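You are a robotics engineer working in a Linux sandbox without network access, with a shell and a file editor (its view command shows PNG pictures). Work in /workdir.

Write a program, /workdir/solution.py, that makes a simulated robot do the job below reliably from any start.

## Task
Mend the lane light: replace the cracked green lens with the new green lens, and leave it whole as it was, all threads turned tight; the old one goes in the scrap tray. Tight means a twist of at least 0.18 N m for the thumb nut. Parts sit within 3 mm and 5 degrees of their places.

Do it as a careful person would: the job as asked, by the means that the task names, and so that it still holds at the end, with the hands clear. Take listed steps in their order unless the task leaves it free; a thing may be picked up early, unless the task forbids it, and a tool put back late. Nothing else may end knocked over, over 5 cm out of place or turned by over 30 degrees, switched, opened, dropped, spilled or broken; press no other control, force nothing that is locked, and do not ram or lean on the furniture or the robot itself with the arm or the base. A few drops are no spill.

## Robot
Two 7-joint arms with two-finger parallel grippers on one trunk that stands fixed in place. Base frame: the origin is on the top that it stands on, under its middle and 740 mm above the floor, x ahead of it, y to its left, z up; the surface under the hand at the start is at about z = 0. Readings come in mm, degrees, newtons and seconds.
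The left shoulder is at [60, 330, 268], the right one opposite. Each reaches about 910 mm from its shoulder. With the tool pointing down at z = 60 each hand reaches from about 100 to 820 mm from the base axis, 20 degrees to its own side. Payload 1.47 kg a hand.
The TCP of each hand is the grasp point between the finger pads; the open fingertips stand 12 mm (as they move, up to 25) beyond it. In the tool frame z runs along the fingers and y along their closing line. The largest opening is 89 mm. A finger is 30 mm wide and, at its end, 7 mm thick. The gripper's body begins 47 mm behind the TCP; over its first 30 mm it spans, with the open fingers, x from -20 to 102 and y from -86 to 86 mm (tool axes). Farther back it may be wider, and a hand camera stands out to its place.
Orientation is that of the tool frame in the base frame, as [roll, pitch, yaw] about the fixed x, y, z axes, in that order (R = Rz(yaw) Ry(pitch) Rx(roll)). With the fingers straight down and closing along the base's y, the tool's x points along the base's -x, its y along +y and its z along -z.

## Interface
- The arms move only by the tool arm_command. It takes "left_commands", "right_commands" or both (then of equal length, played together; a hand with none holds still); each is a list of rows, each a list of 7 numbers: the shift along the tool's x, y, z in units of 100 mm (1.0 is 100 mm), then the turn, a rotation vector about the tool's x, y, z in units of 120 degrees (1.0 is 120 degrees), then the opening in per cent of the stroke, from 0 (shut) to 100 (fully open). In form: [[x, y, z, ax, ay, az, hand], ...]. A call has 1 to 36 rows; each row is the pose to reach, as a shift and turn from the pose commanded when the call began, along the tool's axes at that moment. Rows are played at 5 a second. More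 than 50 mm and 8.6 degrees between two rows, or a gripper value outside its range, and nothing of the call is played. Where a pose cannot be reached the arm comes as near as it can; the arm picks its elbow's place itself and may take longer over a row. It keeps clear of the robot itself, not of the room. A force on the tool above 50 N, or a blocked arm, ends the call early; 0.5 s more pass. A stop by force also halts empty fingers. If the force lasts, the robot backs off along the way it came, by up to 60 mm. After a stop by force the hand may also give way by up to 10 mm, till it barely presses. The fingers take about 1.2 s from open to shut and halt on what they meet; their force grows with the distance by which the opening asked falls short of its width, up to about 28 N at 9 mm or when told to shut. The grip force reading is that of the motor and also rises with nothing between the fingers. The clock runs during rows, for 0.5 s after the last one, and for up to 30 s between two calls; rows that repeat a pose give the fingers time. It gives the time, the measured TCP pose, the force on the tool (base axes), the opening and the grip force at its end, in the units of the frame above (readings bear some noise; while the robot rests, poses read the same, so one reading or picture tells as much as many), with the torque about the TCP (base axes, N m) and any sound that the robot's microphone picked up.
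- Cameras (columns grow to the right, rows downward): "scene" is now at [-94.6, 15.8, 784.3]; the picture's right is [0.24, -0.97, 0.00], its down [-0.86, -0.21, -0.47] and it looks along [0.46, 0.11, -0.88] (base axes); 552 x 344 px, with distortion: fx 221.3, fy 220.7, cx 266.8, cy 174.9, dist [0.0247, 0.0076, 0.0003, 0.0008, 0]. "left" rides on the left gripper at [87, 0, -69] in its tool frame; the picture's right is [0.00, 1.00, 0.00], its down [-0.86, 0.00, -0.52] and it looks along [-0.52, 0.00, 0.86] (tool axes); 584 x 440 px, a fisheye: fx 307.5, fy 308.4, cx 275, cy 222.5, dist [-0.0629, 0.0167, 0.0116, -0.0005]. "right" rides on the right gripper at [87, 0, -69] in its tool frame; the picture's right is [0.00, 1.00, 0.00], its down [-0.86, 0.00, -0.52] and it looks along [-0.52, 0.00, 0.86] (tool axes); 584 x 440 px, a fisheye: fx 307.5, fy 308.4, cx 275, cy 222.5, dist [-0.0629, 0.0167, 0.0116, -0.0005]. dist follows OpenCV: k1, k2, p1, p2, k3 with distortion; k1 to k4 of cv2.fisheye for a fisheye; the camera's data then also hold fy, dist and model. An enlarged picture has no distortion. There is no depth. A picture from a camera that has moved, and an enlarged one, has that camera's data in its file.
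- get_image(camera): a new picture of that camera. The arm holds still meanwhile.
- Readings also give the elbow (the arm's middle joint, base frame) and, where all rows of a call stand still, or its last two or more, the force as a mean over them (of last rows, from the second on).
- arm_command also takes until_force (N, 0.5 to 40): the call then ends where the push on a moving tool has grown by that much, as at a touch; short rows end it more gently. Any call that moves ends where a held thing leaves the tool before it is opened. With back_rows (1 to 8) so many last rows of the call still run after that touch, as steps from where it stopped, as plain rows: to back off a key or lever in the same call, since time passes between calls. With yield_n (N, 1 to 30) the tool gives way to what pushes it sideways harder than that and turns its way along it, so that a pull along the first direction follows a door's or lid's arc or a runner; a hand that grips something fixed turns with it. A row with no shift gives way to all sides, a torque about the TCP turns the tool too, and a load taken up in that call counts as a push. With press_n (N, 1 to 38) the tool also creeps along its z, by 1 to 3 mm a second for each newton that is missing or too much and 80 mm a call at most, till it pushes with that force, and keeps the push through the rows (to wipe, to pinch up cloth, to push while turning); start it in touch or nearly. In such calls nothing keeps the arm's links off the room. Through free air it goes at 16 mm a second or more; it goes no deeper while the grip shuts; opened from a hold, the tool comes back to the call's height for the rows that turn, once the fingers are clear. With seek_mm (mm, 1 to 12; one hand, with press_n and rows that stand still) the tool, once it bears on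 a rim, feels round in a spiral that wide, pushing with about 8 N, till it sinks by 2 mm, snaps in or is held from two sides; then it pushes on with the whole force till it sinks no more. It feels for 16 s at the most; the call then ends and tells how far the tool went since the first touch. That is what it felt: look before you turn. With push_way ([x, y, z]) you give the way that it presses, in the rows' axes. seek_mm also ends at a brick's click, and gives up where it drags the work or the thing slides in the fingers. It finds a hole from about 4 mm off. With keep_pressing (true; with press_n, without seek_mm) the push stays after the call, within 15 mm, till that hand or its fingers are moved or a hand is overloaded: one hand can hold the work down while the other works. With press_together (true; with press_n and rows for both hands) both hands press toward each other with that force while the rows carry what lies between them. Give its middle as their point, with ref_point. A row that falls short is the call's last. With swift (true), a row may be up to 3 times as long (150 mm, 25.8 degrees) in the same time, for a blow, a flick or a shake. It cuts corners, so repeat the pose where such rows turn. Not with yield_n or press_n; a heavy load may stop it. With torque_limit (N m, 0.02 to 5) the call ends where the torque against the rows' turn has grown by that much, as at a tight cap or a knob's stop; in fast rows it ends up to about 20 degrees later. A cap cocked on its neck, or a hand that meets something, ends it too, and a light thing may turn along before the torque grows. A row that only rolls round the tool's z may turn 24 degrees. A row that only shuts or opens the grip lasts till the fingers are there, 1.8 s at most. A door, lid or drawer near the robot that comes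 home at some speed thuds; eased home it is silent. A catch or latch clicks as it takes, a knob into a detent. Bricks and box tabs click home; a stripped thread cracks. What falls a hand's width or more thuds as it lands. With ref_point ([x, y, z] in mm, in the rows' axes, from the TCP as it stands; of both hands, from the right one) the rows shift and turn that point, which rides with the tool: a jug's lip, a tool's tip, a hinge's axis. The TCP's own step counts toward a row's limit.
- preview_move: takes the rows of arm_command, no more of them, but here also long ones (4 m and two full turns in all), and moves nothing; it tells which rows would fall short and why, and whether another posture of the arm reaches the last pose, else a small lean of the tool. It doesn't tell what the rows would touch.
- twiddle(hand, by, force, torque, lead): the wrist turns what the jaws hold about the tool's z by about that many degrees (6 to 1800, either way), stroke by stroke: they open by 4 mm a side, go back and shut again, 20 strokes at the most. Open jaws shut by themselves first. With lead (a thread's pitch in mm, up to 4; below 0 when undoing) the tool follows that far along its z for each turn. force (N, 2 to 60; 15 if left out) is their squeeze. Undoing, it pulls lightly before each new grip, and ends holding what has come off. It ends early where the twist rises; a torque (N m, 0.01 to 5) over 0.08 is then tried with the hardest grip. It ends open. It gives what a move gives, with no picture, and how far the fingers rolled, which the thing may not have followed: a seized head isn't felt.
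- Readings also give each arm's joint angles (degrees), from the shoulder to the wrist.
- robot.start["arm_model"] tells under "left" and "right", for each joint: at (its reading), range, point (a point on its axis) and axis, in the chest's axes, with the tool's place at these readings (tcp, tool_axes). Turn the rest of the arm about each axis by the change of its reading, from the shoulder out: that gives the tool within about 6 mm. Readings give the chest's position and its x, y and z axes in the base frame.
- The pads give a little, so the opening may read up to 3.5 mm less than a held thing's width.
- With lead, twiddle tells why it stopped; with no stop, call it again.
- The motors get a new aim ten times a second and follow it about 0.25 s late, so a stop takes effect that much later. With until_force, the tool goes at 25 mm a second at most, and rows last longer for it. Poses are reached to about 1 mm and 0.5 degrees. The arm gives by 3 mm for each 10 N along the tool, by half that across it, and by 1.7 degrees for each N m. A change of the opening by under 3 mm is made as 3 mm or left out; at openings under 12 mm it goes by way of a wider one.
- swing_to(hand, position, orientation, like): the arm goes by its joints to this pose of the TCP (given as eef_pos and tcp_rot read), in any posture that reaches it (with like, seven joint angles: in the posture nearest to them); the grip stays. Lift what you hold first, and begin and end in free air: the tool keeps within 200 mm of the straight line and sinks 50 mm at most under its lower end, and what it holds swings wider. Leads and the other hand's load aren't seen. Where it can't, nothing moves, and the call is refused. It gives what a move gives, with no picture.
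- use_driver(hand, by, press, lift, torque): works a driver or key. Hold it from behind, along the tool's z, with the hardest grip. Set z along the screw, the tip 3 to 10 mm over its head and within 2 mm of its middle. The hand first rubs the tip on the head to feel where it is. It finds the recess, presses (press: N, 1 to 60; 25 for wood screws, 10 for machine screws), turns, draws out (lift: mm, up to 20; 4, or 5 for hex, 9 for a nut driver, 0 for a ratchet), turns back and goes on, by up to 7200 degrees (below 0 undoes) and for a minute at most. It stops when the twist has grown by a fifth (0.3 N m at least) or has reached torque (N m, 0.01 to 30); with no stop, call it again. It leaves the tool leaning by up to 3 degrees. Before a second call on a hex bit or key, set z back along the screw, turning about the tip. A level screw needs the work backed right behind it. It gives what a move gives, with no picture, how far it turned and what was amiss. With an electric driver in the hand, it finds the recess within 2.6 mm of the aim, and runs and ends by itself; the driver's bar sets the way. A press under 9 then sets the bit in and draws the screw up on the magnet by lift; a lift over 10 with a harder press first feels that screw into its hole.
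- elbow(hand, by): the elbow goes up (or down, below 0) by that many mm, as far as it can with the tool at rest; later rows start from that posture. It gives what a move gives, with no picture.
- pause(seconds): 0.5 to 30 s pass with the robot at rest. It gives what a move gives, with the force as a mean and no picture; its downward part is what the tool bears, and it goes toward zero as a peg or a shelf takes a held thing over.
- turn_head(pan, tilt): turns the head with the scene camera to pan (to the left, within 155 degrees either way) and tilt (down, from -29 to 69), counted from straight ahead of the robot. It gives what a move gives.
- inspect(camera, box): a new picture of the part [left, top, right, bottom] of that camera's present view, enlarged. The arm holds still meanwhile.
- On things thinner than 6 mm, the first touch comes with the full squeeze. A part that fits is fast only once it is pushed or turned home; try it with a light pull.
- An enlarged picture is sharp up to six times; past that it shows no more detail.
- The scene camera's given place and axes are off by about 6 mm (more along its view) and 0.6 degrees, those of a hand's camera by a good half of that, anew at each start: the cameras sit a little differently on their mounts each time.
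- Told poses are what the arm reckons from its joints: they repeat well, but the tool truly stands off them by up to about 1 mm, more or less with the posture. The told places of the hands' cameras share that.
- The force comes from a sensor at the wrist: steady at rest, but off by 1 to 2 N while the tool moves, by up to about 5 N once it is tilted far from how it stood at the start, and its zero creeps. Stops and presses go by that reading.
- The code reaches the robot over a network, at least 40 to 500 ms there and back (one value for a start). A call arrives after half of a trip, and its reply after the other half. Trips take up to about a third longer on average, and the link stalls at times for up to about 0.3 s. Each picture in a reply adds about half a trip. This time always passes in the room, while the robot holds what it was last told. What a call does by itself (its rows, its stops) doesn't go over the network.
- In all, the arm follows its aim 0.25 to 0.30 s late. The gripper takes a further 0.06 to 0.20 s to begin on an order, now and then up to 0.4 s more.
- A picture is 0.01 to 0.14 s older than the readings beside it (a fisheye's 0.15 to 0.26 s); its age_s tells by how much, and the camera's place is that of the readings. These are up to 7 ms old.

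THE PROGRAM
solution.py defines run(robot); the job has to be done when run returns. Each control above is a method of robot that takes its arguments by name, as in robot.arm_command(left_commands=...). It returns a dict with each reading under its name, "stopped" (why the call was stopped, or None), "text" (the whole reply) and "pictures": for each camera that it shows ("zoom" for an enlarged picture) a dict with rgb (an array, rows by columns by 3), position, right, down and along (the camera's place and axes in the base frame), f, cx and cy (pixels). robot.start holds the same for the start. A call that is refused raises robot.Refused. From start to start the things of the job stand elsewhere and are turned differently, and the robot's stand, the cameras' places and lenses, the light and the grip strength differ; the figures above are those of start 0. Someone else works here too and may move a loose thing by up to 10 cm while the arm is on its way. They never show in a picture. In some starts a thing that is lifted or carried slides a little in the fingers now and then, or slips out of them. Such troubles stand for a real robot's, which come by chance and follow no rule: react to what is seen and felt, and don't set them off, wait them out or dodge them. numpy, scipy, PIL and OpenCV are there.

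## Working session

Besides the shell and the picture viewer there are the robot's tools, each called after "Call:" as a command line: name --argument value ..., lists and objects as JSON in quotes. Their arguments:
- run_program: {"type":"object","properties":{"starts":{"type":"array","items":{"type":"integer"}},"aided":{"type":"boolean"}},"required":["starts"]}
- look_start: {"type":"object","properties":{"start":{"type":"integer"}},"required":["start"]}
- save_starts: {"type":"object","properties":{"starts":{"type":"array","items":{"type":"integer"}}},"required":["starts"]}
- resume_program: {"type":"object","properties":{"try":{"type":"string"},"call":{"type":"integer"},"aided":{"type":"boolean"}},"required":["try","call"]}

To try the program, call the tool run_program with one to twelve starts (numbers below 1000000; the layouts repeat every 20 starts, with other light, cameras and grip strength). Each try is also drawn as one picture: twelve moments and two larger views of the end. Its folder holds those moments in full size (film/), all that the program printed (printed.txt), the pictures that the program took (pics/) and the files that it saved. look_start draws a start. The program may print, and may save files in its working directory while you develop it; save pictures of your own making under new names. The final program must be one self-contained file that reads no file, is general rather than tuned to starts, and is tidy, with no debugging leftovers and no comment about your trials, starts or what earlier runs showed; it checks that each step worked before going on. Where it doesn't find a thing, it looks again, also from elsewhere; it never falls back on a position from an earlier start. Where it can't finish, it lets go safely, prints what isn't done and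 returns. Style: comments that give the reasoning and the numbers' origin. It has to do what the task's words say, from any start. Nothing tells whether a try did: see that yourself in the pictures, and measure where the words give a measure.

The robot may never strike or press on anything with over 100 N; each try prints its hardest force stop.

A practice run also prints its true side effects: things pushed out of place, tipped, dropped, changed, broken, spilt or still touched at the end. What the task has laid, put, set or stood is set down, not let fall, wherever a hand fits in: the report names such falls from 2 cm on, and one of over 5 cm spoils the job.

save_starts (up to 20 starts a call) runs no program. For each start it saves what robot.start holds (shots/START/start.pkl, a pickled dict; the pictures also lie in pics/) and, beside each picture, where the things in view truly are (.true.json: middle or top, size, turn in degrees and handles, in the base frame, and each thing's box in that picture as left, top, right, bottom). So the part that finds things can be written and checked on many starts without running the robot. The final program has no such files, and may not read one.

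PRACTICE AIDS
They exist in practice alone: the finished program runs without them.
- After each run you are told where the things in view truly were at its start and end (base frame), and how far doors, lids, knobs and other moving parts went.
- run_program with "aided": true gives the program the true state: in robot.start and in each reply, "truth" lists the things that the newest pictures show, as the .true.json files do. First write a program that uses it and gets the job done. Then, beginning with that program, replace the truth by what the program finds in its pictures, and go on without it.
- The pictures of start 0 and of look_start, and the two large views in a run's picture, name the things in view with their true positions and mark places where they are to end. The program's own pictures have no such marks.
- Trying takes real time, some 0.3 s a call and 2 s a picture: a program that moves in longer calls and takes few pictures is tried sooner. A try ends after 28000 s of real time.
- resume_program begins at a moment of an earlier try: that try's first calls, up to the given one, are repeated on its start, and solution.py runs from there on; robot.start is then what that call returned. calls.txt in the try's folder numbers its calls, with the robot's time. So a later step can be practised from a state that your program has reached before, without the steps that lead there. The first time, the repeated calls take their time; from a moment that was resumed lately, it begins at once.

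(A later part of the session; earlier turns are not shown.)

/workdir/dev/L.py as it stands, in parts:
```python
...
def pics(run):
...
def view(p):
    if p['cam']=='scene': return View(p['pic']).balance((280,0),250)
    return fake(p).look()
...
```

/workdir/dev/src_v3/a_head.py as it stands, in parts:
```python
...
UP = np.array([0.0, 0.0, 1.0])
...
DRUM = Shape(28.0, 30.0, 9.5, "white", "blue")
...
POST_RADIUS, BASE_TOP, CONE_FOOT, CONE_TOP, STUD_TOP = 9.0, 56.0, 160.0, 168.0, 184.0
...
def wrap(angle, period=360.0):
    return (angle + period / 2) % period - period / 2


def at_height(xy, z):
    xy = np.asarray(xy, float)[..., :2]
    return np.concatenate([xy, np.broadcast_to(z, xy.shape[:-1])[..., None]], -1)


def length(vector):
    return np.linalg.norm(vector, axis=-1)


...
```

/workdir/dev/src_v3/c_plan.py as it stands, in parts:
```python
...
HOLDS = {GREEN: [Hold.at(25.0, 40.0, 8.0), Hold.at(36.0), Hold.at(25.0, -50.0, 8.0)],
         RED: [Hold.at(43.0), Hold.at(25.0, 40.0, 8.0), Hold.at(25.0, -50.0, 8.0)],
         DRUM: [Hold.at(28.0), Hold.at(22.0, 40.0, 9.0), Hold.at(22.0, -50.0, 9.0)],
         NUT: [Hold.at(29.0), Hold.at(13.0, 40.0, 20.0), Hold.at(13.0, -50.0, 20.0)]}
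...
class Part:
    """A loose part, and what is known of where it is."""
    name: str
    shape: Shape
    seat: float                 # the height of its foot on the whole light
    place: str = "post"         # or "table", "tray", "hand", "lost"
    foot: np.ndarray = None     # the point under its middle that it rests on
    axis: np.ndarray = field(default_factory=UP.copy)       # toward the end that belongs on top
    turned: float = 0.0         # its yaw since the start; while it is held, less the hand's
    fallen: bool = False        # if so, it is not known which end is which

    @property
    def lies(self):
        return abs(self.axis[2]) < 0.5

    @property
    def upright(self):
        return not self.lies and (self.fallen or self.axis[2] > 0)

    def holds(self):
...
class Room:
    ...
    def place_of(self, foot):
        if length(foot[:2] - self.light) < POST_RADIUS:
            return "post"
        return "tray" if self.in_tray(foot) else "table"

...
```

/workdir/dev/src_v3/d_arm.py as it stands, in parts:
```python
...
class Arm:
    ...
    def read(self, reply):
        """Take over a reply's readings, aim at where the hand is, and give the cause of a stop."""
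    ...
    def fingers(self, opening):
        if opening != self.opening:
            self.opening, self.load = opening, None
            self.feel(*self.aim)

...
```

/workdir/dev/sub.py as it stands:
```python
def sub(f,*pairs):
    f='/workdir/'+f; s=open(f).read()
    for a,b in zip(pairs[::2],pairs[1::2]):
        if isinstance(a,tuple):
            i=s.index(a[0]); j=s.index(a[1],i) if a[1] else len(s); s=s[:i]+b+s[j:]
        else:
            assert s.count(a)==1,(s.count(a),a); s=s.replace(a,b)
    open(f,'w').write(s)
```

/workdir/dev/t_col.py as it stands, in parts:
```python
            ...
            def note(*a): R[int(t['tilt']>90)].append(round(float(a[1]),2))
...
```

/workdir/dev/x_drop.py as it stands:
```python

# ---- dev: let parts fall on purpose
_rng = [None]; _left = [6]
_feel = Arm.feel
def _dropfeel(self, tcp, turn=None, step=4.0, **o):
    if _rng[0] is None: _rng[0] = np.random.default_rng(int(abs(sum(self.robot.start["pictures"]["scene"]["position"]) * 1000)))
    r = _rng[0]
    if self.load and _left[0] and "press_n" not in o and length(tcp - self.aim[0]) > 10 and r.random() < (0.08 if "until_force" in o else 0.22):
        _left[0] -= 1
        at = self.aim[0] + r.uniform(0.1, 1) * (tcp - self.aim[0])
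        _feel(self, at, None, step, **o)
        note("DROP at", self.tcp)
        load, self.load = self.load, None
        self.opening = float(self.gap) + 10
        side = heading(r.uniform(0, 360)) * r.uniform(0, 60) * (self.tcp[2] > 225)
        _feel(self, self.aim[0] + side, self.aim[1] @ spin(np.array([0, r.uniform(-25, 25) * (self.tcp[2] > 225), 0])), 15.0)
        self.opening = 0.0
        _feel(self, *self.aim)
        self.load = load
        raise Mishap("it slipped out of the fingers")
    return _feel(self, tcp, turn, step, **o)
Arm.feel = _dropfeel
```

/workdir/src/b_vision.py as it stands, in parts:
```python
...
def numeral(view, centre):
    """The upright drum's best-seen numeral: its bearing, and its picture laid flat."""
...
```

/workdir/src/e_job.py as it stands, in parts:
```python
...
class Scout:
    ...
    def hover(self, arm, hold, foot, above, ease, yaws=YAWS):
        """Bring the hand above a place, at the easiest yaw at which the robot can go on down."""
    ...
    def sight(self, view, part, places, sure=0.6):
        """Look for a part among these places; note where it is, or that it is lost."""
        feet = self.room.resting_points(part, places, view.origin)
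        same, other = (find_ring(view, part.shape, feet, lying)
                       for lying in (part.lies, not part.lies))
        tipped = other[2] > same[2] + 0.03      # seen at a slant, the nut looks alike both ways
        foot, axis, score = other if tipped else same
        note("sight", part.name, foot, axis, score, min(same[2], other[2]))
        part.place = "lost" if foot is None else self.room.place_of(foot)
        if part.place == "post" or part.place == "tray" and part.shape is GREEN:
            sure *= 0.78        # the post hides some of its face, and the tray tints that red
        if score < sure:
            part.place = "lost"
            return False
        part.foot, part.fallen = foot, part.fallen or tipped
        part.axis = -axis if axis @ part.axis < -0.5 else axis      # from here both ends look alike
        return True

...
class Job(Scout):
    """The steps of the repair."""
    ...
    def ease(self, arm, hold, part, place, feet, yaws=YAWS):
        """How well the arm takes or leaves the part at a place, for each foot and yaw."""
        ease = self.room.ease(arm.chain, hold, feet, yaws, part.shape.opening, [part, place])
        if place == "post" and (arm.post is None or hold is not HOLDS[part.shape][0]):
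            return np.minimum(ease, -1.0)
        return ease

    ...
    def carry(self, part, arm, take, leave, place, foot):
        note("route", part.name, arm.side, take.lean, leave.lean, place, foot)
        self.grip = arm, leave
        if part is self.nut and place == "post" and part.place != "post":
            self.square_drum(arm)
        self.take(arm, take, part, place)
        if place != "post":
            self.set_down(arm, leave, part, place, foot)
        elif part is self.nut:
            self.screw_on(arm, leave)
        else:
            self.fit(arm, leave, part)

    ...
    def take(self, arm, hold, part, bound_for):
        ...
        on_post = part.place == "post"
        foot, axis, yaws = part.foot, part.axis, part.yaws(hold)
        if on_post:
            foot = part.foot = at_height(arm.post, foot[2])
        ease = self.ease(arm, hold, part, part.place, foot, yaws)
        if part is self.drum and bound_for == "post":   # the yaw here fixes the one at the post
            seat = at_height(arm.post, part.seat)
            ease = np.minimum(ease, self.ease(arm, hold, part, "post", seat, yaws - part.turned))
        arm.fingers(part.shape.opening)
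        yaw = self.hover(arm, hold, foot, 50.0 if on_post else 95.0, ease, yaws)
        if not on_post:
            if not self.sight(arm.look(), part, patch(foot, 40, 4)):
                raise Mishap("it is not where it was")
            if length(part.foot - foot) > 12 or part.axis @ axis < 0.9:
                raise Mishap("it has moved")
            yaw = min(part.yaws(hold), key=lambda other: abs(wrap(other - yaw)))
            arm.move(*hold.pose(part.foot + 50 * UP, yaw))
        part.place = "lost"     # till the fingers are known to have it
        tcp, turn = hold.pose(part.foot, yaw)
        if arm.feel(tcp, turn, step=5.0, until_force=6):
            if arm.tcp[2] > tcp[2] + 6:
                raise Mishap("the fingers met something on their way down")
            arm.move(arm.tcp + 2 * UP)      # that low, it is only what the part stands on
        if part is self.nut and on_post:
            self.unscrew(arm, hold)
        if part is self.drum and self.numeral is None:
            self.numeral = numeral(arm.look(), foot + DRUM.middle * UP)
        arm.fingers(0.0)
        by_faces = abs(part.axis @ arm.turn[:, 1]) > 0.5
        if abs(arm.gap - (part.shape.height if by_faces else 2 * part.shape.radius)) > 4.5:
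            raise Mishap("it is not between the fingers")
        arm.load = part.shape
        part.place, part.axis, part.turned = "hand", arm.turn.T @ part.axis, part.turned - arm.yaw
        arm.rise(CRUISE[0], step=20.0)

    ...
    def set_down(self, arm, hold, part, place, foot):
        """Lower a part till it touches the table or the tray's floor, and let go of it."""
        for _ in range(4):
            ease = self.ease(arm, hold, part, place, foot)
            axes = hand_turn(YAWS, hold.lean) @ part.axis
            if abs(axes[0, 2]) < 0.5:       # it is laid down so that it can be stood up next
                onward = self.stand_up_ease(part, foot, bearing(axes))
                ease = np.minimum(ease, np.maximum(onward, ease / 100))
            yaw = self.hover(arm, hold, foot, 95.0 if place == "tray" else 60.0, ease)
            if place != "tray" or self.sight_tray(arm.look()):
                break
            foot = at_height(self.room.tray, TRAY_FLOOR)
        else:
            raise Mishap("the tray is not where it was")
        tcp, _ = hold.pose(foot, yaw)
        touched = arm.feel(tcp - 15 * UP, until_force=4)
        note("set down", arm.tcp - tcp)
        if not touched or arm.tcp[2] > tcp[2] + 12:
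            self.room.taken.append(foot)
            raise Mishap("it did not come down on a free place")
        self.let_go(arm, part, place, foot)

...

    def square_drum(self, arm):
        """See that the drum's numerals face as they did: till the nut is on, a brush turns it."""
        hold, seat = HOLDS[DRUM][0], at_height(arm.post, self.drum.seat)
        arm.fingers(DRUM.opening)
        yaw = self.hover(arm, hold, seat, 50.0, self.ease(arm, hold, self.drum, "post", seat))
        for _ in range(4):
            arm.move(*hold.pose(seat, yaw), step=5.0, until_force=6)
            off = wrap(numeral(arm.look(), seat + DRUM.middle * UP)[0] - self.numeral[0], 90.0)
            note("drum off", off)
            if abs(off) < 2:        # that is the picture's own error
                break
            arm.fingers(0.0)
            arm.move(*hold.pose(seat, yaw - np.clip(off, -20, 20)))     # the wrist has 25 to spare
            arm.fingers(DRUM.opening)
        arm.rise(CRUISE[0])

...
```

```bash
cd /workdir && cat > /tmp/ed.py <<'EOF'
exec(open('/workdir/dev/sub.py').read())
sub('src/e_job.py',
'''        self.grip = arm, leave
        if part is self.nut and place == "post" and part.place != "post":
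            self.square_drum(arm)
''','''        if part is self.nut and place == "post" and part.place != "post":
            self.square_drum()
        self.grip = arm, leave
''',
'def square_drum(self, arm):','def square_drum(self):',
'''        hold, seat = HOLDS[DRUM][0], at_height(arm.post, self.drum.seat)
        arm.fingers(DRUM.opening)
        yaw = self.hover(arm, hold, seat, 50.0, self.ease(arm, hold, self.drum, "post", seat))
''','''        drum, hold = self.drum, HOLDS[DRUM][0]
        arm = max(self.arms, key=lambda arm: self.ease(arm, hold, drum, "post", drum.foot).max())
        self.grip, seat = (arm, hold), at_height(arm.post, drum.seat)
        arm.fingers(DRUM.opening)
        yaw = self.hover(arm, hold, seat, 50.0, self.ease(arm, hold, drum, "post", seat))
''')
EOF
python /tmp/ed.py; cat >> dev/x_drop.py <<'EOF'
_true_hold = Job.true_hold
def _th(self, arm, hold, part):
    h = _true_hold(self, arm, hold, part)
    if part is self.drum:
        d = _rng[0].uniform(-14, 14); part.turned += d; note("OFFSET", d)
    return h
Job.true_hold = _th
EOF
sed -i 's/_left = \[6\]/_left = [4]/; s/(0.08 if "until_force" in o else 0.22)/(0.05 if "until_force" in o else 0.16)/' dev/x_drop.py; dev/build.sh dev dev/x_drop.py
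```

```text
1461 solution.py
```

Call:
run_program --starts '[64,65,66,67,68,69,70,71,75,77,79,81]' --aided true

```text
start 64: the program ran to its end; ended at 887 s after 320 calls; force stops 0; side effects: none; picture: runs/022_start64/film.png
truly, at the start (base frame, mm): green lens middle [412.0, 245.0, 21.0], turned 125.0 degrees; red lens middle [325.0, 127.0, 119.0], turned 45.0 degrees; number drum middle [325.0, 127.0, 155.0], turned 45.0 degrees; thumb nut middle [325.0, 127.0, 178.0], turned 45.0 degrees; cracked green lens middle [325.0, 127.0, 77.0], turned 45.0 degrees; scrap tray top [106.0, -92.0, 4.0], turned 45.0 degrees; leaflet middle [319.0, 503.0, 133.0], turned 45.0 degrees
truly, at the end (base frame, mm): green lens middle [326.0, 128.0, 77.0], turned 145.0 degrees; red lens middle [326.0, 127.0, 119.0], turned 31.0 degrees; number drum middle [326.0, 128.0, 155.0], turned 44.0 degrees; thumb nut middle [325.0, 127.0, 178.0], turned -86.0 degrees; cracked green lens middle [105.0, -94.0, 25.0], turned 65.0 degrees; scrap tray top [106.0, -92.0, 4.0], turned 45.0 degrees; leaflet middle [319.0, 503.0, 133.0], turned 45.0 degrees
The thumb nut: it slipped out of the fingers.
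The thumb nut: it slipped out of the fingers.
The number drum: it slipped out of the fingers.
The red lens: it slipped out of the fingers.
Done: the new lens is in, the nut is tight and the cracked lens is in the tray.

start 65: the program ran to its end; ended at 990 s after 357 calls; force stops 0; side effects: none; picture: runs/022_start65/film.png
truly, at the start (base frame, mm): green lens middle [194.0, -16.0, 21.0], turned -28.0 degrees; red lens middle [210.0, -120.0, 119.0], turned -90.0 degrees; number drum middle [210.0, -120.0, 155.0], turned -90.0 degrees; thumb nut middle [210.0, -120.0, 178.0], turned -90.0 degrees; cracked green lens middle [210.0, -120.0, 77.0], turned -90.0 degrees; scrap tray top [210.0, 190.0, 4.0], turned -90.0 degrees; leaflet middle [413.0, -377.0, 133.0], turned -93.0 degrees; scrap tray middle [210.0, 190.0, 18.0], turned -90.0 degrees
truly, at the end (base frame, mm): green lens middle [211.0, -120.0, 77.0], turned -56.0 degrees; red lens middle [210.0, -120.0, 119.0], turned -89.0 degrees; number drum middle [210.0, -121.0, 155.0], turned -89.0 degrees; thumb nut middle [210.0, -120.0, 178.0], turned -78.0 degrees; cracked green lens middle [210.0, 190.0, 25.0], turned -100.0 degrees; scrap tray top [210.0, 190.0, 4.0], turned -90.0 degrees
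The number drum: it slipped out of the fingers.
The cracked lens: it slipped out of the fingers.
The new lens: it slipped out of the fingers.
The new lens: it is not between the fingers.
The new lens: it slipped out of the fingers.
Done: the new lens is in, the nut is tight and the cracked lens is in the tray.

start 66: the program ran to its end; ended at 626 s after 241 calls; force stops 0; side effects: none; picture: runs/022_start66/film.png
truly, at the start (base frame, mm): green lens middle [252.0, 50.0, 21.0], turned -46.0 degrees; red lens middle [260.0, -70.0, 119.0], turned -90.0 degrees; number drum middle [260.0, -70.0, 155.0], turned -90.0 degrees; thumb nut middle [260.0, -70.0, 178.0], turned -90.0 degrees; cracked green lens middle [260.0, -70.0, 77.0], turned -90.0 degrees; scrap tray top [260.0, 240.0, 4.0], turned -90.0 degrees; scrap tray middle [260.0, 240.0, 18.0], turned -90.0 degrees; leaflet middle [429.0, -315.0, 133.0], turned -90.0 degrees
truly, at the end (base frame, mm): green lens middle [261.0, -70.0, 77.0], turned 94.0 degrees; red lens middle [260.0, -69.0, 119.0], turned -92.0 degrees; number drum middle [261.0, -80.0, 183.0], turned -83.0 degrees; thumb nut middle [411.0, 6.0, 9.0], turned 75.0 degrees; cracked green lens middle [256.0, 238.0, 25.0], turned -115.0 degrees; scrap tray top [260.0, 240.0, 4.0], turned -90.0 degrees
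The red lens: it slipped out of the fingers.
The number drum: it slipped out of the fingers.
The number drum: it has moved.
The number drum: it has moved.
The number drum: no hand finds a free way for it.
The number drum: no hand finds a free way for it.
The number drum: no hand finds a free way for it.
The number drum: no hand finds a free way for it.
The number drum: no hand finds a free way for it.
The number drum: no hand finds a free way for it.
The number drum: no hand finds a free way for it.
The number drum: no hand finds a free way for it.
The number drum: no hand finds a free way for it.
Stopped: the number drum could not be brought to the post. Not done: fit the number drum; screw on the thumb nut; take the hands away.

start 67: the program ran to its end; ended at 786 s after 376 calls; force stops 0; side effects: signal nut on the floor; picture: runs/022_start67/film.png
truly, at the start (base frame, mm): green lens middle [191.0, 21.0, 21.0], turned 60.0 degrees; red lens middle [310.0, 30.0, 119.0], turned -90.0 degrees; number drum middle [310.0, 30.0, 155.0], turned -90.0 degrees; thumb nut middle [310.0, 30.0, 178.0], turned -90.0 degrees; cracked green lens middle [310.0, 30.0, 77.0], turned -90.0 degrees; scrap tray top [310.0, 340.0, 4.0], turned -90.0 degrees; leaflet middle [509.0, -74.0, 133.0], turned -80.0 degrees; scrap tray middle [310.0, 340.0, 18.0], turned -90.0 degrees
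truly, at the end (base frame, mm): green lens middle [311.0, 30.0, 77.0], turned 90.0 degrees; red lens middle [310.0, 30.0, 119.0], turned -1.0 degrees; number drum middle [310.0, 30.0, 155.0], turned -90.0 degrees; cracked green lens middle [310.0, 341.0, 25.0], turned 10.0 degrees; scrap tray top [310.0, 344.0, 4.0], turned -90.0 degrees
The red lens: it slipped out of the fingers.
The red lens: it slipped out of the fingers.
The thumb nut: it slipped out of the fingers.
Stopped: the thumb nut is nowhere to be seen. Not done: screw on the thumb nut; take the hands away.

start 68: the program ran to its end; ended at 957 s after 306 calls; force stops 0; side effects: none; picture: runs/022_start68/film.png
truly, at the start (base frame, mm): green lens middle [370.0, -247.0, 21.0], turned -17.0 degrees; red lens middle [310.0, -70.0, 119.0], turned -90.0 degrees; number drum middle [310.0, -70.0, 155.0], turned -90.0 degrees; thumb nut middle [310.0, -70.0, 178.0], turned -90.0 degrees; cracked green lens middle [310.0, -70.0, 77.0], turned -90.0 degrees; scrap tray top [310.0, 240.0, 4.0], turned -90.0 degrees; leaflet middle [556.0, -253.0, 133.0], turned -89.0 degrees; scrap tray middle [310.0, 240.0, 18.0], turned -90.0 degrees
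truly, at the end (base frame, mm): green lens middle [310.0, -69.0, 77.0], turned 158.0 degrees; red lens middle [310.0, -70.0, 119.0], turned 123.0 degrees; number drum middle [310.0, -71.0, 155.0], turned -90.0 degrees; thumb nut middle [310.0, -70.0, 178.0], turned -78.0 degrees; cracked green lens middle [306.0, 241.0, 25.0], turned -110.0 degrees; scrap tray top [310.0, 240.0, 4.0], turned -90.0 degrees
The red lens: it slipped out of the fingers.
The red lens: it slipped out of the fingers.
The new lens: it slipped out of the fingers.
The new lens: it slipped out of the fingers.
Done: the new lens is in, the nut is tight and the cracked lens is in the tray.

start 69: the program ran to its end; ended at 872 s after 309 calls; force stops 0; side effects: none; picture: runs/022_start69/film.png
truly, at the start (base frame, mm): green lens middle [370.0, -189.0, 21.0], turned -22.0 degrees; red lens middle [310.0, -70.0, 119.0], turned -90.0 degrees; number drum middle [310.0, -70.0, 155.0], turned -90.0 degrees; thumb nut middle [310.0, -70.0, 178.0], turned -90.0 degrees; cracked green lens middle [310.0, -70.0, 77.0], turned -90.0 degrees; scrap tray top [310.0, 240.0, 4.0], turned -90.0 degrees; leaflet middle [561.0, -153.0, 133.0], turned -86.0 degrees
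truly, at the end (base frame, mm): green lens middle [310.0, -70.0, 77.0], turned 98.0 degrees; red lens middle [310.0, -70.0, 119.0], turned -26.0 degrees; number drum middle [310.0, -70.0, 155.0], turned -91.0 degrees; thumb nut middle [310.0, -70.0, 178.0], turned -14.0 degrees; cracked green lens middle [309.0, 241.0, 25.0], turned -120.0 degrees; scrap tray top [310.0, 240.0, 4.0], turned -90.0 degrees
The thumb nut: it slipped out of the fingers.
The red lens: it slipped out of the fingers.
The red lens: it slipped out of the fingers.
The red lens: it slipped out of the fingers.
Done: the new lens is in, the nut is tight and the cracked lens is in the tray.

start 70: the program ran to its end; ended at 1016 s after 374 calls; force stops 0; side effects: none; picture: runs/022_start70/film.png
truly, at the start (base frame, mm): green lens middle [318.0, -315.0, 21.0], turned 158.0 degrees; red lens middle [310.0, -120.0, 119.0], turned -90.0 degrees; number drum middle [310.0, -120.0, 155.0], turned -90.0 degrees; thumb nut middle [310.0, -120.0, 178.0], turned -90.0 degrees; cracked green lens middle [310.0, -120.0, 77.0], turned -90.0 degrees; scrap tray top [310.0, 190.0, 4.0], turned -90.0 degrees; leaflet middle [589.0, -316.0, 133.0], turned -85.0 degrees
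truly, at the end (base frame, mm): green lens middle [310.0, -120.0, 77.0], turned 134.0 degrees; red lens middle [311.0, -120.0, 119.0], turned 62.0 degrees; number drum middle [310.0, -120.0, 155.0], turned -91.0 degrees; thumb nut middle [310.0, -120.0, 178.0], turned 101.0 degrees; cracked green lens middle [310.0, 195.0, 25.0], turned 100.0 degrees; scrap tray top [310.0, 195.0, 4.0], turned -90.0 degrees
The red lens: it slipped out of the fingers.
The red lens: it slipped out of the fingers.
The new lens: it slipped out of the fingers.
The new lens: it slipped out of the fingers.
The new lens: it slipped out of the fingers.
The new lens: it slipped out of the fingers.
The number drum: it slipped out of the fingers.
Done: the new lens is in, the nut is tight and the cracked lens is in the tray.

start 71: the program ran to its end; ended at 880 s after 322 calls; force stops 0; side effects: none; picture: runs/022_start71/film.png
truly, at the start (base frame, mm): green lens middle [445.0, -146.0, 21.0], turned 115.0 degrees; red lens middle [310.0, -170.0, 119.0], turned -90.0 degrees; number drum middle [310.0, -170.0, 155.0], turned -90.0 degrees; thumb nut middle [310.0, -170.0, 178.0], turned -90.0 degrees; cracked green lens middle [310.0, -170.0, 77.0], turned -90.0 degrees; scrap tray top [310.0, 140.0, 4.0], turned -90.0 degrees
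truly, at the end (base frame, mm): green lens middle [310.0, -170.0, 77.0], turned 102.0 degrees; red lens middle [310.0, -170.0, 119.0], turned -140.0 degrees; number drum middle [310.0, -170.0, 155.0], turned -91.0 degrees; thumb nut middle [310.0, -170.0, 178.0], turned 145.0 degrees; cracked green lens middle [310.0, 141.0, 25.0], turned 30.0 degrees; scrap tray top [310.0, 140.0, 4.0], turned -90.0 degrees
The thumb nut: it slipped out of the fingers.
The thumb nut: it slipped out of the fingers.
The thumb nut: it slipped out of the fingers.
The new lens: the fingers met something on their way down.
The new lens: it slipped out of the fingers.
Done: the new lens is in, the nut is tight and the cracked lens is in the tray.

start 75: the program ran to its end; ended at 1035 s after 371 calls; force stops 0; side effects: none; picture: runs/022_start75/film.png
truly, at the start (base frame, mm): green lens middle [254.0, -355.0, 21.0], turned -97.0 degrees; red lens middle [210.0, -70.0, 119.0], turned -90.0 degrees; number drum middle [210.0, -70.0, 155.0], turned -90.0 degrees; thumb nut middle [210.0, -70.0, 178.0], turned -90.0 degrees; cracked green lens middle [210.0, -70.0, 77.0], turned -90.0 degrees; scrap tray top [210.0, 240.0, 4.0], turned -90.0 degrees; leaflet middle [484.0, -210.0, 133.0], turned -87.0 degrees
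truly, at the end (base frame, mm): green lens middle [210.0, -71.0, 77.0], turned -21.0 degrees; red lens middle [210.0, -70.0, 119.0], turned 176.0 degrees; number drum middle [211.0, -70.0, 155.0], turned -88.0 degrees; thumb nut middle [210.0, -70.0, 178.0], turned -142.0 degrees; cracked green lens middle [213.0, 237.0, 25.0], turned -54.0 degrees; scrap tray top [210.0, 240.0, 4.0], turned -90.0 degrees
The red lens: it slipped out of the fingers.
The red lens: it slipped out of the fingers.
The cracked lens: it slipped out of the fingers.
The new lens: it is not between the fingers.
The new lens: it slipped out of the fingers.
The thumb nut: it slipped out of the fingers.
Done: the new lens is in, the nut is tight and the cracked lens is in the tray.

start 77: the program ran to its end; ended at 1024 s after 330 calls; force stops 0; side effects: none; picture: runs/022_start77/film.png
truly, at the start (base frame, mm): green lens middle [212.0, -125.0, 21.0], turned 73.0 degrees; red lens middle [260.0, -20.0, 119.0], turned -90.0 degrees; number drum middle [260.0, -20.0, 155.0], turned -90.0 degrees; thumb nut middle [260.0, -20.0, 178.0], turned -90.0 degrees; cracked green lens middle [260.0, -20.0, 77.0], turned -90.0 degrees; scrap tray top [260.0, 290.0, 4.0], turned -90.0 degrees; leaflet middle [474.0, -151.0, 133.0], turned -89.0 degrees; scrap tray middle [260.0, 290.0, 18.0], turned -90.0 degrees
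truly, at the end (base frame, mm): green lens middle [260.0, -19.0, 77.0], turned 99.0 degrees; red lens middle [260.0, -21.0, 119.0], turned 24.0 degrees; number drum middle [261.0, -20.0, 155.0], turned -91.0 degrees; thumb nut middle [260.0, -20.0, 178.0], turned -92.0 degrees; cracked green lens middle [264.0, 292.0, 25.0], turned -45.0 degrees; scrap tray top [260.0, 290.0, 4.0], turned -90.0 degrees
The new lens: it slipped out of the fingers.
The red lens: the fingers met something on their way down.
The number drum: it slipped out of the fingers.
The thumb nut: it slipped out of the fingers.
Done: the new lens is in, the nut is tight and the cracked lens is in the tray.

start 79: the program ran to its end; ended at 840 s after 285 calls; force stops 0; side effects: none; picture: runs/022_start79/film.png
truly, at the start (base frame, mm): green lens middle [265.0, -361.0, 21.0], turned -176.0 degrees; red lens middle [260.0, -120.0, 119.0], turned -90.0 degrees; number drum middle [260.0, -120.0, 155.0], turned -90.0 degrees; thumb nut middle [260.0, -120.0, 178.0], turned -90.0 degrees; cracked green lens middle [260.0, -120.0, 77.0], turned -90.0 degrees; scrap tray top [260.0, 190.0, 4.0], turned -90.0 degrees; scrap tray middle [260.0, 190.0, 18.0], turned -90.0 degrees; leaflet middle [542.0, -215.0, 133.0], turned -90.0 degrees
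truly, at the end (base frame, mm): green lens middle [261.0, -120.0, 77.0], turned -127.0 degrees; red lens middle [260.0, -120.0, 119.0], turned 140.0 degrees; number drum middle [260.0, -120.0, 155.0], turned -89.0 degrees; thumb nut middle [260.0, -120.0, 178.0], turned 98.0 degrees; cracked green lens middle [257.0, 187.0, 25.0], turned -85.0 degrees; scrap tray top [260.0, 190.0, 4.0], turned -90.0 degrees
The cracked lens: it slipped out of the fingers.
The red lens: it is not between the fingers.
The number drum: it slipped out of the fingers.
Done: the new lens is in, the nut is tight and the cracked lens is in the tray.

start 81: the program ran to its end; ended at 1034 s after 332 calls; force stops 0; side effects: none; picture: runs/022_start81/film.png
truly, at the start (base frame, mm): green lens middle [260.0, -115.0, 21.0], turned -134.0 degrees; red lens middle [310.0, -20.0, 119.0], turned -90.0 degrees; number drum middle [310.0, -20.0, 155.0], turned -90.0 degrees; thumb nut middle [310.0, -20.0, 178.0], turned -90.0 degrees; cracked green lens middle [310.0, -20.0, 77.0], turned -90.0 degrees; scrap tray top [310.0, 290.0, 4.0], turned -90.0 degrees; scrap tray middle [310.0, 290.0, 18.0], turned -90.0 degrees; leaflet middle [544.0, -201.0, 133.0], turned -74.0 degrees
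truly, at the end (base frame, mm): green lens middle [311.0, -20.0, 77.0], turned 66.0 degrees; red lens middle [310.0, -20.0, 119.0], turned -40.0 degrees; number drum middle [310.0, -20.0, 155.0], turned -92.0 degrees; thumb nut middle [310.0, -20.0, 178.0], turned -119.0 degrees; cracked green lens middle [308.0, 289.0, 25.0], turned -140.0 degrees; scrap tray top [310.0, 290.0, 4.0], turned -90.0 degrees
The thumb nut: it slipped out of the fingers.
The number drum: it slipped out of the fingers.
The number drum: it slipped out of the fingers.
The number drum: it did not come down on a free place.
The number drum: it did not come down on a free place.
The number drum: it did not come down on a free place.
The number drum: it did not come down on a free place.
The number drum: it did not come down on a free place.
The number drum: it slipped out of the fingers.
Done: the new lens is in, the nut is tight and the cracked lens is in the tray.
```

```bash
cd /workdir && F='PRINT|route|sight|DROP|truth number|set down|held|tilt|ways'; n=$(grep -n "fit the number" runs/022_start66/log.txt | head -1| cut -d: -f1); tail -n +$n runs/022_start66/log.txt | grep -E "$F|get_image" | cut -c1-120 | head -36; echo; grep -E -A4 "DROP" runs/022_start67/log.txt | tail -5 | cut -c1-170;  echo; n=$(grep -n "PRINT The number" runs/022_start81/log.txt | sed -n 2p| cut -d: -f1); tail -n +$n runs/022_start81/log.txt | grep -E "$F|get_image" | cut -c1-130 | head -40; grep -h -E "OFFSET|drum off" runs/022*/log.txt | tr '\n' ' '
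```

```text
[511] ways [ 1.16  1.19 -1.   -1.   -1.   -1.    1.16  1.19  1.19  1.1   1.05  0.65] 6
[511] route number drum left 0.0 0.0 post [260.49 -69.62 140.  ]
[524]   # 199 get_image {'camera': 'left'}  
[524] sight number drum [410.93 106.69   0.  ] [0. 0. 1.] 0.97 0.57
[539] DROP at [260.7 -69.4 250.9]
[542] PRINT The number drum: it slipped out of the fingers.
[558]   # 217 get_image {'camera': 'right'}  
[558]       truth number drum [261.0, -80.0, 183.0] -83.0 39
[558] sight number drum [270.99 -76.48 140.  ] [ 1.   -0.05  0.  ] 0.66 0.58
[560]   # 220 get_image {'camera': 'right'}  
[560] sight number drum [274.4  -62.14 140.  ] [ 1.   -0.08  0.  ] 0.76 0.65
[560] ways [0.47 0.49 0.66 0.7  0.15 0.16 0.13 0.14 0.12 0.12] 0
[560] route number drum right 40.0 -50.0 table [160.49  55.38   0.  ]
[565]   # 223 get_image {'camera': 'right'}  
[565] sight number drum [237.93 -73.89 140.  ] [-0.98  0.22  0.  ] 0.8 0.61
[565] PRINT The number drum: it has moved.
[568] ways [0.62 0.63 0.67 0.68 0.16 0.17 0.13 0.14 0.12 0.13] 0
[568] route number drum right -50.0 40.0 table [160.49  55.38   0.  ]
[575]   # 229 get_image {'camera': 'right'}  
[575] sight number drum [256.07 -66.58 140.  ] [-0.19  0.98  0.  ] 0.65 0.65
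[575] PRINT The number drum: it has moved.
[578] ways [-1.  -1.  -1.  -1.  -0.2 -0.2 -0.2 -0.2 -0.2 -0.2] 0
[578] PRINT The number drum: no hand finds a free way for it.
[582] ways [-1.  -1.  -1.  -1.  -0.2 -0.2 -0.2 -0.2 -0.2 -0.2] 0
[582] PRINT The number drum: no hand finds a free way for it.
[587] ways [-1.  -1.  -1.  -1.  -0.2 -0.2 -0.2 -0.2 -0.2 -0.2] 0
[587] PRINT The number drum: no hand finds a free way for it.
[592] ways [-1.  -1.  -1.  -1.  -0.2 -0.2 -0.2 -0.2 -0.2 -0.2] 0
[592] PRINT The number drum: no hand finds a free way for it.
[596] ways [-1.  -1.  -1.  -1.  -0.2 -0.2 -0.2 -0.2 -0.2 -0.2] 0
[596] PRINT The number drum: no hand finds a free way for it.
[601] ways [-1.  -1.  -1.  -1.  -0.2 -0.2 -0.2 -0.2 -0.2 -0.2] 0
[601] PRINT The number drum: no hand finds a free way for it.
[606] ways [-1.  -1.  -1.  -1.  -0.2 -0.2 -0.2 -0.2 -0.2 -0.2] 0
[606] PRINT The number drum: no hand finds a free way for it.
[610] ways [-1.  -1.  -1.  -1.  -0.2 -0.2 -0.2 -0.2 -0.2 -0.2] 0

[614] DROP at [310.3  30.1 249.2]
[616]   # 261 arm_command {'right_commands': [-0.26, -0.48, -0.0, 47]} p [327.0, -21.7, 249.2] gap 41.4 F [-0.1, 0.0, -0.1]  SOUND heard: thud, thud, thud
[618]   # 262 arm_command {'right_commands': [0.0, 0.0, 0.0, 0]} p [327.0, -21.6, 249.2] gap 0.0 F [-0.1, -0.1, 0.2] 
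[618] PRINT The thumb nut: it slipped out of the fingers.
[620]   # 263 pause {'seconds': 1.5} p [327.0, -21.6, 249.2] gap 0.0 F [0.1, 0.0, -0.1] 

[432] PRINT The number drum: it slipped out of the fingers.
[451] set down [ 0.43  0.16 19.5 ]
[451] PRINT The number drum: it did not come down on a free place.
[472] set down [ 0.13  0.86 19.6 ]
[472] PRINT The number drum: it did not come down on a free place.
[492] set down [ 0.63  0.76 19.4 ]
[492] PRINT The number drum: it did not come down on a free place.
[513] set down [-0.17 -0.24 19.1 ]
[513] PRINT The number drum: it did not come down on a free place.
[534] set down [ 0.13  0.36 19.3 ]
[534] PRINT The number drum: it did not come down on a free place.
[553] DROP at [510.1 130.1  90.3]
[556] PRINT The number drum: it slipped out of the fingers.
[580]   # 184 get_image {'camera': 'left'}  
[580]       truth number drum [516.0, 128.0, 15.0] -49.0 0
[580] sight number drum [516.01 129.04   0.  ] [0. 0. 1.] 0.99 0.44
[586]   # 187 get_image {'camera': 'left'}  
[586] sight number drum [516.03 127.51   0.  ] [0. 0. 1.] 0.98 0.49
[586] ways [1.18 0.8  1.19 1.16 1.13 1.03] 0
[586] route number drum left 0.0 0.0 table [460.37 205.24   0.  ]
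[595]   # 192 get_image {'camera': 'left'}  
[595] sight number drum [515.86 127.84   0.  ] [0. 0. 1.] 0.97 0.59
[614] set down [-0.77 -0.14  0.3 ]
[618] ways [ 1.17  1.18 -1.   -1.   -1.   -1.  ] 0
[618] route red lens right 0.0 0.0 table [510.37 130.24   0.  ]
[647] set down [ 0.13  0.06 -0.3 ]
[651] ways [ 0.66  0.37 -1.   -1.   -1.   -1.    0.66  0.66 -1.   -1.   -1.   -1.  ] 6
[651] route cracked lens left 40.0 40.0 tray [307.4  289.18   4.  ]
[678]   # 229 get_image {'camera': 'left'}  
[678]       truth number drum [461.0, 205.0, 15.0] -88.0 0
[685] set down [0.76 0.02 0.37]
[688] ways [ 0.65  0.65 -1.   -1.   -1.   -1.    0.65  0.65  0.73  1.17  0.59  0.3 ] 6
[688] route new lens right 40.0 40.0 post [310.37 -19.76  56.  ]
[700]   # 238 get_image {'camera': 'right'}  
[700] sight new lens [ 259.78 -115.4     0.  ] [0. 0. 1.] 0.97 0.61
[718]   # 247 get_image {'camera': 'right'}  
[718] tilt 0.21
[718] held [-0.31 -0.    1.04] 0.8
[734] ways [ 1.13  0.93 -1.   -1.   -1.   -1.    1.13  0.93  0.87  0.71  0.74  0.66] 6
[734] route red lens left 0.0 0.0 post [310.37 -19.76  98.  ]
[659] OFFSET 7.59 [690] drum off -7.38 [696] drum off 0.42 [749] OFFSET 12.13 [767] drum off -10.66 [774] drum off 0.38 [564] OFFSET 6.7 [582] drum off -10.8 [588] drum off 4.2 [594] drum off -0.13 [705] OFFSET -4.76 [727] drum off 4.73 [734] drum off 1.28 [638] OFFSET 8.51 [665] drum off -6.94 [671] drum off -0.06 [776] OFFSET 3.44 [796] drum off -2.95 [801] drum off -1.37 [647] OFFSET -6.36 [676] drum off 6.86 [682] drum off 0.6 [749] OFFSET -4.34 [771] drum off 3.91 [777] drum off 0.93 [822] drum off 0.99 [701] OFFSET -10.23 [726] drum off 9.78 [733] drum off 0.61 [793] drum off 0.05 [588] OFFSET -1.62 [608] drum off 6.26 [613] drum off -0.42 [800] OFFSET -12.69 [819] drum off 13.25 [826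] drum off -1.19 
```

```bash
cd /workdir && cat > /tmp/ed.py <<'EOF'
exec(open('/workdir/dev/sub.py').read())
sub('src/c_plan.py',
'''        if length(foot[:2] - self.light) < POST_RADIUS:
            return "post"''','''        if foot[2] >= BASE_TOP - 1:
            return "post"''',
'''    fallen: bool = False        # if so, it is not known which end is which
''','''    fallen: bool = False        # if so, it is not known which end is which
    tried: tuple = ()           # the hand's yaws in the grips that have just failed
''')
sub('src/e_job.py',
'''        part.foot, part.fallen = foot, part.fallen or tipped
''','''        if part.place == "post" and (axis[2] < 0.5 or length(foot[:2] - self.room.light) > 9):
            foot, axis = at_height(self.room.light, STUD_TOP - part.shape.middle), UP   # it hangs askew
        part.foot, part.fallen = foot, part.fallen or tipped
''',
'''        arm.fingers(part.shape.opening)
        yaw = self.hover(arm, hold, foot, 50.0 if on_post''','''        for tried in part.tried:        # after a failed grip, another side may do better
            ease = np.where(np.abs(wrap(yaws - tried, 180.0)) < 45, ease / 2, ease)
        arm.fingers(arm.STROKE if on_post and part.fallen else part.shape.opening)
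        yaw = self.hover(arm, hold, foot, 50.0 if on_post''',
'''        part.place = "lost"     # till the fingers are known to have it
''','''        part.place, part.tried = "lost", (*part.tried, yaw)     # till the fingers have it
''',
'''        arm.load = part.shape
''','''        arm.load, part.tried = part.shape, ()
''',
'''        if not touched or arm.tcp[2] > tcp[2] + 12:
''','''        # If it stops too high at one spot after another, it just hangs low in the fingers.
        if not touched or arm.tcp[2] > tcp[2] + 12 * (1 + len(self.room.taken)):
''')
EOF
python /tmp/ed.py; grep -E "\] (calib|leaflet|tray|light)|set down|route" runs/022_start66/log.txt | cut -c1-110 | head -24; grep -B1 -A6 "PRINT The number drum: it slipped" runs/022_start66/log.txt | cut -c1-130
cat > dev/mk_resume.py <<'EOF'
# mk_resume.py RUN 'state code' first_step -> dev/x_resume.py
exec(open('/workdir/dev/L.py').read())
r=sys.argv[1]; L=open(f'runs/{r}/log.txt').read().split('\n'); P=pics(r)
def vec(l): return np.array(l.split('[')[2].split(']')[0].split(),float)
cal={l.split()[2]:vec(l).tolist() for l in L if '] calib' in l}
i=next(i for i,l in enumerate(L) if 'take off the number' in l)
ref=next(int(l.split('#')[1].split()[0]) for l in L[i:] if 'get_image' in l)
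b,pic=numeral(view(P[ref]),at_height(cal[P[ref]['cam']],155.))
open('dev/x_resume.py','w').write(f'''
def _survey(self):
    room = self.room
    for arm in self.arms:
        c = np.array({cal}[arm.side]); arm.post, arm.camera_error = c[:2], c[2:]; room.light = arm.post
    room.tray = np.array({vec([l for l in L if '] tray [' in l][-1]).tolist()})
    room.leaflet = np.array({vec([l for l in L if '] leaflet' in l][-1]).tolist()})
    self.numeral = {float(b)}, np.array({pic.astype(float).round(2).tolist()}, np.float32)
    for p in room.parts: p.place, p.foot = "post", at_height(room.light, p.seat)
    self.old.place, self.old.foot = "tray", at_height(room.tray, 4.0)
    {sys.argv[2]}
Job.survey = _survey
_steps = Job.steps
Job.steps = lambda self: (lambda s: s[:1] + s[{sys.argv[3]}:])(list(_steps(self)))
''')
EOF
python dev/mk_resume.py 022_start66 'self.nut.place, self.nut.foot = "table", np.array([411.,6,0]); self.drum.place, self.drum.fallen = "lost", True' 7; dev/build.sh dev dev/x_resume.py
```

```text
[9] light [266.75 -69.04] 0.83
[29] calib left [260.77 -69.32  -1.41   0.82   1.63  -0.1   -0.2   -0.26] [ 0.1  -0.08 -0.48 -0.31  0.24  0.53
[51] calib right [260.49 -69.62   3.68  -1.64   1.    -0.13  -0.33  -0.07] [-0.01  0.11 -0.04 -0.14 -0.25  0.0
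[57] leaflet [ 341.54 -310.73  270.06] 0.95
[59] tray [256.88 238.12  90.5 ] 0.99
[68] tray close [259.97 241.05  90.17] 1.0 0.99
[68] route thumb nut right 0.0 0.0 table [410.49   5.38   0.  ]
[276] set down [0.21 0.42 1.  ]
[280] route number drum right 0.0 0.0 table [410.49 105.38   0.  ]
[302] set down [0.31 0.22 0.4 ]
[305] route red lens right 0.0 0.0 table [135.49  80.38   0.  ]
[331] route red lens right 0.0 0.0 table [135.49  80.38   0.  ]
[351] set down [-0.19  0.52  2.  ]
[354] route cracked lens left 40.0 40.0 tray [256.88 238.12   4.  ]
[380] tray close [258.83 240.49  90.36] 0.94 0.88
[386] set down [ 0.88 -0.42  0.27]
[390] route new lens right 0.0 0.0 table [285.49  80.38   0.  ]
[420] set down [ 0.01 -0.18  0.6 ]
[423] route new lens left 40.0 40.0 post [260.49 -69.62  56.  ]
[470] route red lens right 0.0 0.0 post [260.49 -69.62  98.  ]
[511] route number drum left 0.0 0.0 post [260.49 -69.62 140.  ]
[560] route number drum right 40.0 -50.0 table [160.49  55.38   0.  ]
[568] route number drum right -50.0 40.0 table [160.49  55.38   0.  ]
[542]   # 208 arm_command {'left_commands': [0.0, 0.0, 0.0, 0]} p [252.4, -85.9, 251.8] gap 0.0 F [0.4, 0.0, 0.1] 
[542] PRINT The number drum: it slipped out of the fingers.
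[544]   # 209 pause {'seconds': 1.5} p [220.3, -673.9, 449.9] gap 70.8 F [0.4, 0.4, -0.4] 
[547]   # 210 arm_command {'left_commands': [0.0, 0.0, 0.0, 80]} p [252.4, -85.9, 251.7] gap 71.2 F [0.3, 0.0, -0.1] 
[548]   # 211 arm_command {'left_commands': [-0.02, 0.0, -0.08, 80], 'until_force': 25} p [252.4, -85.9, 259.7] gap 71.2 F [0.3, 0
[548] fly [57, 91, 128, 57, 129, 136, 57, 132, 136]
[550]   # 212 swing_to {'hand': 'left', 'position': [492.6, 318.8, 355.4], 'like': [-4.9, -10.9, 1.4, 108.7, 9.5, 80.2, 49.7], 'or
[553]   # 213 swing_to {'hand': 'left', 'position': [220.5, 674.5, 450.0], 'like': [-65.0, -14.3, 0.0, 95.0, -0.0, 99.3, 0.0], 'or
1452 solution.py
```

Call:
resume_program --try "022_start66" --call 211 --aided true

```text
start 66: the program ran to its end; ended at 868 s after 87 calls; force stops 0; side effects: none; picture: runs/023_start66/film.png
truly, at the start (base frame, mm): green lens middle [252.0, 50.0, 21.0], turned -46.0 degrees; red lens middle [260.0, -70.0, 119.0], turned -90.0 degrees; number drum middle [260.0, -70.0, 155.0], turned -90.0 degrees; thumb nut middle [260.0, -70.0, 178.0], turned -90.0 degrees; cracked green lens middle [260.0, -70.0, 77.0], turned -90.0 degrees; scrap tray top [260.0, 240.0, 4.0], turned -90.0 degrees; scrap tray middle [260.0, 240.0, 18.0], turned -90.0 degrees; leaflet middle [429.0, -315.0, 133.0], turned -90.0 degrees
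truly, at the end (base frame, mm): green lens middle [261.0, -70.0, 77.0], turned 94.0 degrees; red lens middle [260.0, -69.0, 119.0], turned -92.0 degrees; number drum middle [261.0, -70.0, 155.0], turned -92.0 degrees; thumb nut middle [260.0, -70.0, 178.0], turned -106.0 degrees; cracked green lens middle [256.0, 238.0, 25.0], turned -115.0 degrees; scrap tray top [260.0, 240.0, 4.0], turned -90.0 degrees
The number drum: it does not go down to its seat.
Done: the new lens is in, the nut is tight and the cracked lens is in the tray.
```

```bash
cd /workdir && grep -v -E "preview|fly|swing_to|pause" runs/023_start66/log.txt | sed -E "s/'//g; s/_commands//; s/arm_command/cmd/" | cut -c1-150 | head -60
```

```text
[0] == find the light and what is round it
[0] == fit the number drum
[559]   # 6 get_image {camera: right}  
[559]       truth green lens [261.0, -70.0, 77.0] 94.0 0
[559]       truth red lens [260.0, -69.0, 119.0] -92.0 0
[559]       truth number drum [261.0, -80.0, 183.0] -83.0 39
[559]       truth thumb nut [411.0, 6.0, 9.0] 75.0 0
[559]       truth cracked green lens [256.0, 238.0, 25.0] -115.0 0
[559]       truth scrap tray [260.0, 240.0] -90.0
[559]       truth leaflet [429.0, -315.0, 133.0] -90.0 0
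[559] sight number drum [254.37 -88.47 140.  ] [0. 0. 1.] 0.67 0.65
[561]   # 9 get_image {camera: right}  
[561] sight number drum [272.38 -62.92 140.  ] [ 1.   -0.06  0.  ] 0.75 0.68
[561] ways [ 1.19  1.23 -1.   -1.   -1.   -1.    1.19  1.18 -1.   -1.   -1.   -1.  ] 6
[561] route number drum right 0.0 0.0 post [260.49 -69.62 140.  ]
[564]   # 10 cmd {right: [0.0, 0.0, 0.0, 100]} p [260.8, -69.9, 259.6] gap 88.8 F [0.2, 0.7, -0.4] 
[566]   # 13 cmd {right: [0.0, -0.0, 0.13, 100]} p [261.1, -69.5, 247.0] gap 88.8 F [0.0, 0.5, 0.0] 
[569]   # 14 cmd {right: [0.0, -0.0, 0.5, 100], until_force: 6} p [261.3, -69.5, 196.3] gap 88.8 F [0.0, 0.4, -0.2] 
[571]   # 15 cmd {right: [0.0, 0.0, 0.0, 0]} p [261.5, -69.5, 196.7] gap 59.6 F [0.2, 0.5, -0.1] 
[572]   # 16 cmd {right: [0.0, 0.0, -0.63, 0]} p [260.7, -69.8, 259.5] gap 59.6 F [0.0, 0.4, -0.7] 
[575]   # 19 cmd {right: [0.0, -0.0, 0.33, 0]} p [261.0, -70.0, 226.6] gap 59.6 F [0.2, 0.5, -0.4] 
[575]   # 20 get_image {camera: right}  
[575]       truth number drum [258.0, -79.0, 213.0] -92.0 32
[575] tilt -17.48
[575] held [ -8.03   0.   -11.92] 0.56
[575] numeral -0.02 -0.03
[575] drum slip 11.14
[576]   # 21 cmd {right: [0.0, 0.0, 0.0, 0]} p [260.9, -69.7, 226.6] gap 59.6 F [0.0, 0.3, -0.5] 
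[578]   # 22 cmd {right: [0.0, -0.0, 0.27, 0], until_force: 6} p [261.0, -69.3, 199.3] gap 59.6 F [0.2, 0.5, -0.5] 
[581]   # 23 cmd {right: [0.0, -0.0, 0.2, 0], until_force: 20, yield_n: 2.5} p [263.0, -66.0, 184.4] gap 54.4 F [0.8, 3.2, 3.0] 
[581] cone [ 2.51  3.62 16.4 ]
[582]   # 24 cmd {right: [-0.0, -0.0, 0.26, 0], until_force: 10, yield_n: 2.5} p [262.7, -65.7, 182.8] gap 54.4 F [-0.2, 0.4, 0.3] STOP stopped in row
[582] seat [ 2.21  3.92 14.8 ]
[582] PRINT The number drum: it does not go down to its seat.
[588]   # 26 cmd {right: [0.0, 0.0, -0.77, 0], until_force: 25} p [262.7, -66.1, 260.2] gap 54.4 F [0.2, 0.5, -0.3] 
[592]   # 29 cmd {right: [0.0, -0.0, 1.72, 0]} p [161.1, 54.9, 87.5] gap 54.4 F [0.2, 0.4, -0.3] 
[596]   # 30 cmd {right: [0.0, -0.0, 0.75, 0], until_force: 4} p [161.0, 55.4, 30.9] gap 54.4 F [0.3, 0.1, 0.3] STOP stopped in row 16 (right hand): t
[596] set down [0.51 0.02 2.9 ]
[598]   # 31 cmd {right: [0.0, 0.0, 0.0, 80]} p [161.0, 55.4, 30.9] gap 71.6 F [0.1, 0.4, 0.0] 
[600]   # 32 cmd {right: [0.01, 0.0, -2.29, 80]} p [161.6, 55.7, 260.1] gap 71.6 F [0.0, 0.3, -0.2] 
[600] ways [ 1.15  0.73 -1.   -1.   -1.   -1.    1.15  0.73  1.05  1.01  0.91  0.6 ] 6
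[600] route number drum right 0.0 0.0 post [260.49 -69.62 140.  ]
[604]   # 35 cmd {right: [0.0, -0.0, 1.37, 80]} p [161.0, 54.9, 122.8] gap 71.6 F [0.1, 0.5, 0.1] 
[604]   # 36 get_image {camera: right}  
[604]       truth number drum [155.0, 45.0, 15.0] -105.0 0
[604] sight number drum [155.38  45.62   0.  ] [0. 0. 1.] 0.97 0.59
[606]   # 37 cmd {right: [-0.11, 0.0, 0.45, 80]} p [156.0, 45.1, 77.5] gap 71.6 F [0.0, 0.5, -0.1] 
[609]   # 38 cmd {right: [0.0, -0.0, 0.5, 80], until_force: 6} p [156.3, 45.4, 27.5] gap 71.6 F [-0.1, 0.3, 0.0] 
[611]   # 39 cmd {right: [0.0, 0.0, 0.0, 0]} p [156.3, 45.4, 27.6] gap 54.0 F [0.1, 0.7, 0.1] 
[614]   # 40 cmd {right: [0.0, 0.0, -2.32, 0]} p [155.7, 45.7, 259.9] gap 54.0 F [0.0, 0.6, -0.3] 
[616]   # 43 cmd {right: [0.0, -0.0, 0.33, 0]} p [261.0, -69.7, 226.9] gap 54.0 F [0.3, 0.5, -0.5] 
[616]   # 44 get_image {camera: right}  
[616]       truth number drum [261.0, -70.0, 214.0] -106.0 0
[616] tilt -0.52
[616] held [-1.31 -0.    0.93] 0.81
[616] drum slip -14.74
[618]   # 45 cmd {right: [0.0, 0.0, 0.0, 0]} p [261.3, -69.8, 226.4] gap 54.0 F [0.0, 0.3, -0.4] 
[620]   # 46 cmd {right: [0.0, -0.0, 0.27, 0], until_force: 6} p [260.9, -69.7, 199.8] gap 54.0 F [0.0, 0.4, -0.3] 
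[623]   # 47 cmd {right: [0.0, -0.0, 0.2, 0], until_force: 20, yield_n: 2.5} p [260.7, -69.8, 179.5] gap 54.0 F [0.2, 0.5, -0.3] 
[623] cone [ 0.21 -0.18 11.5 ]
```

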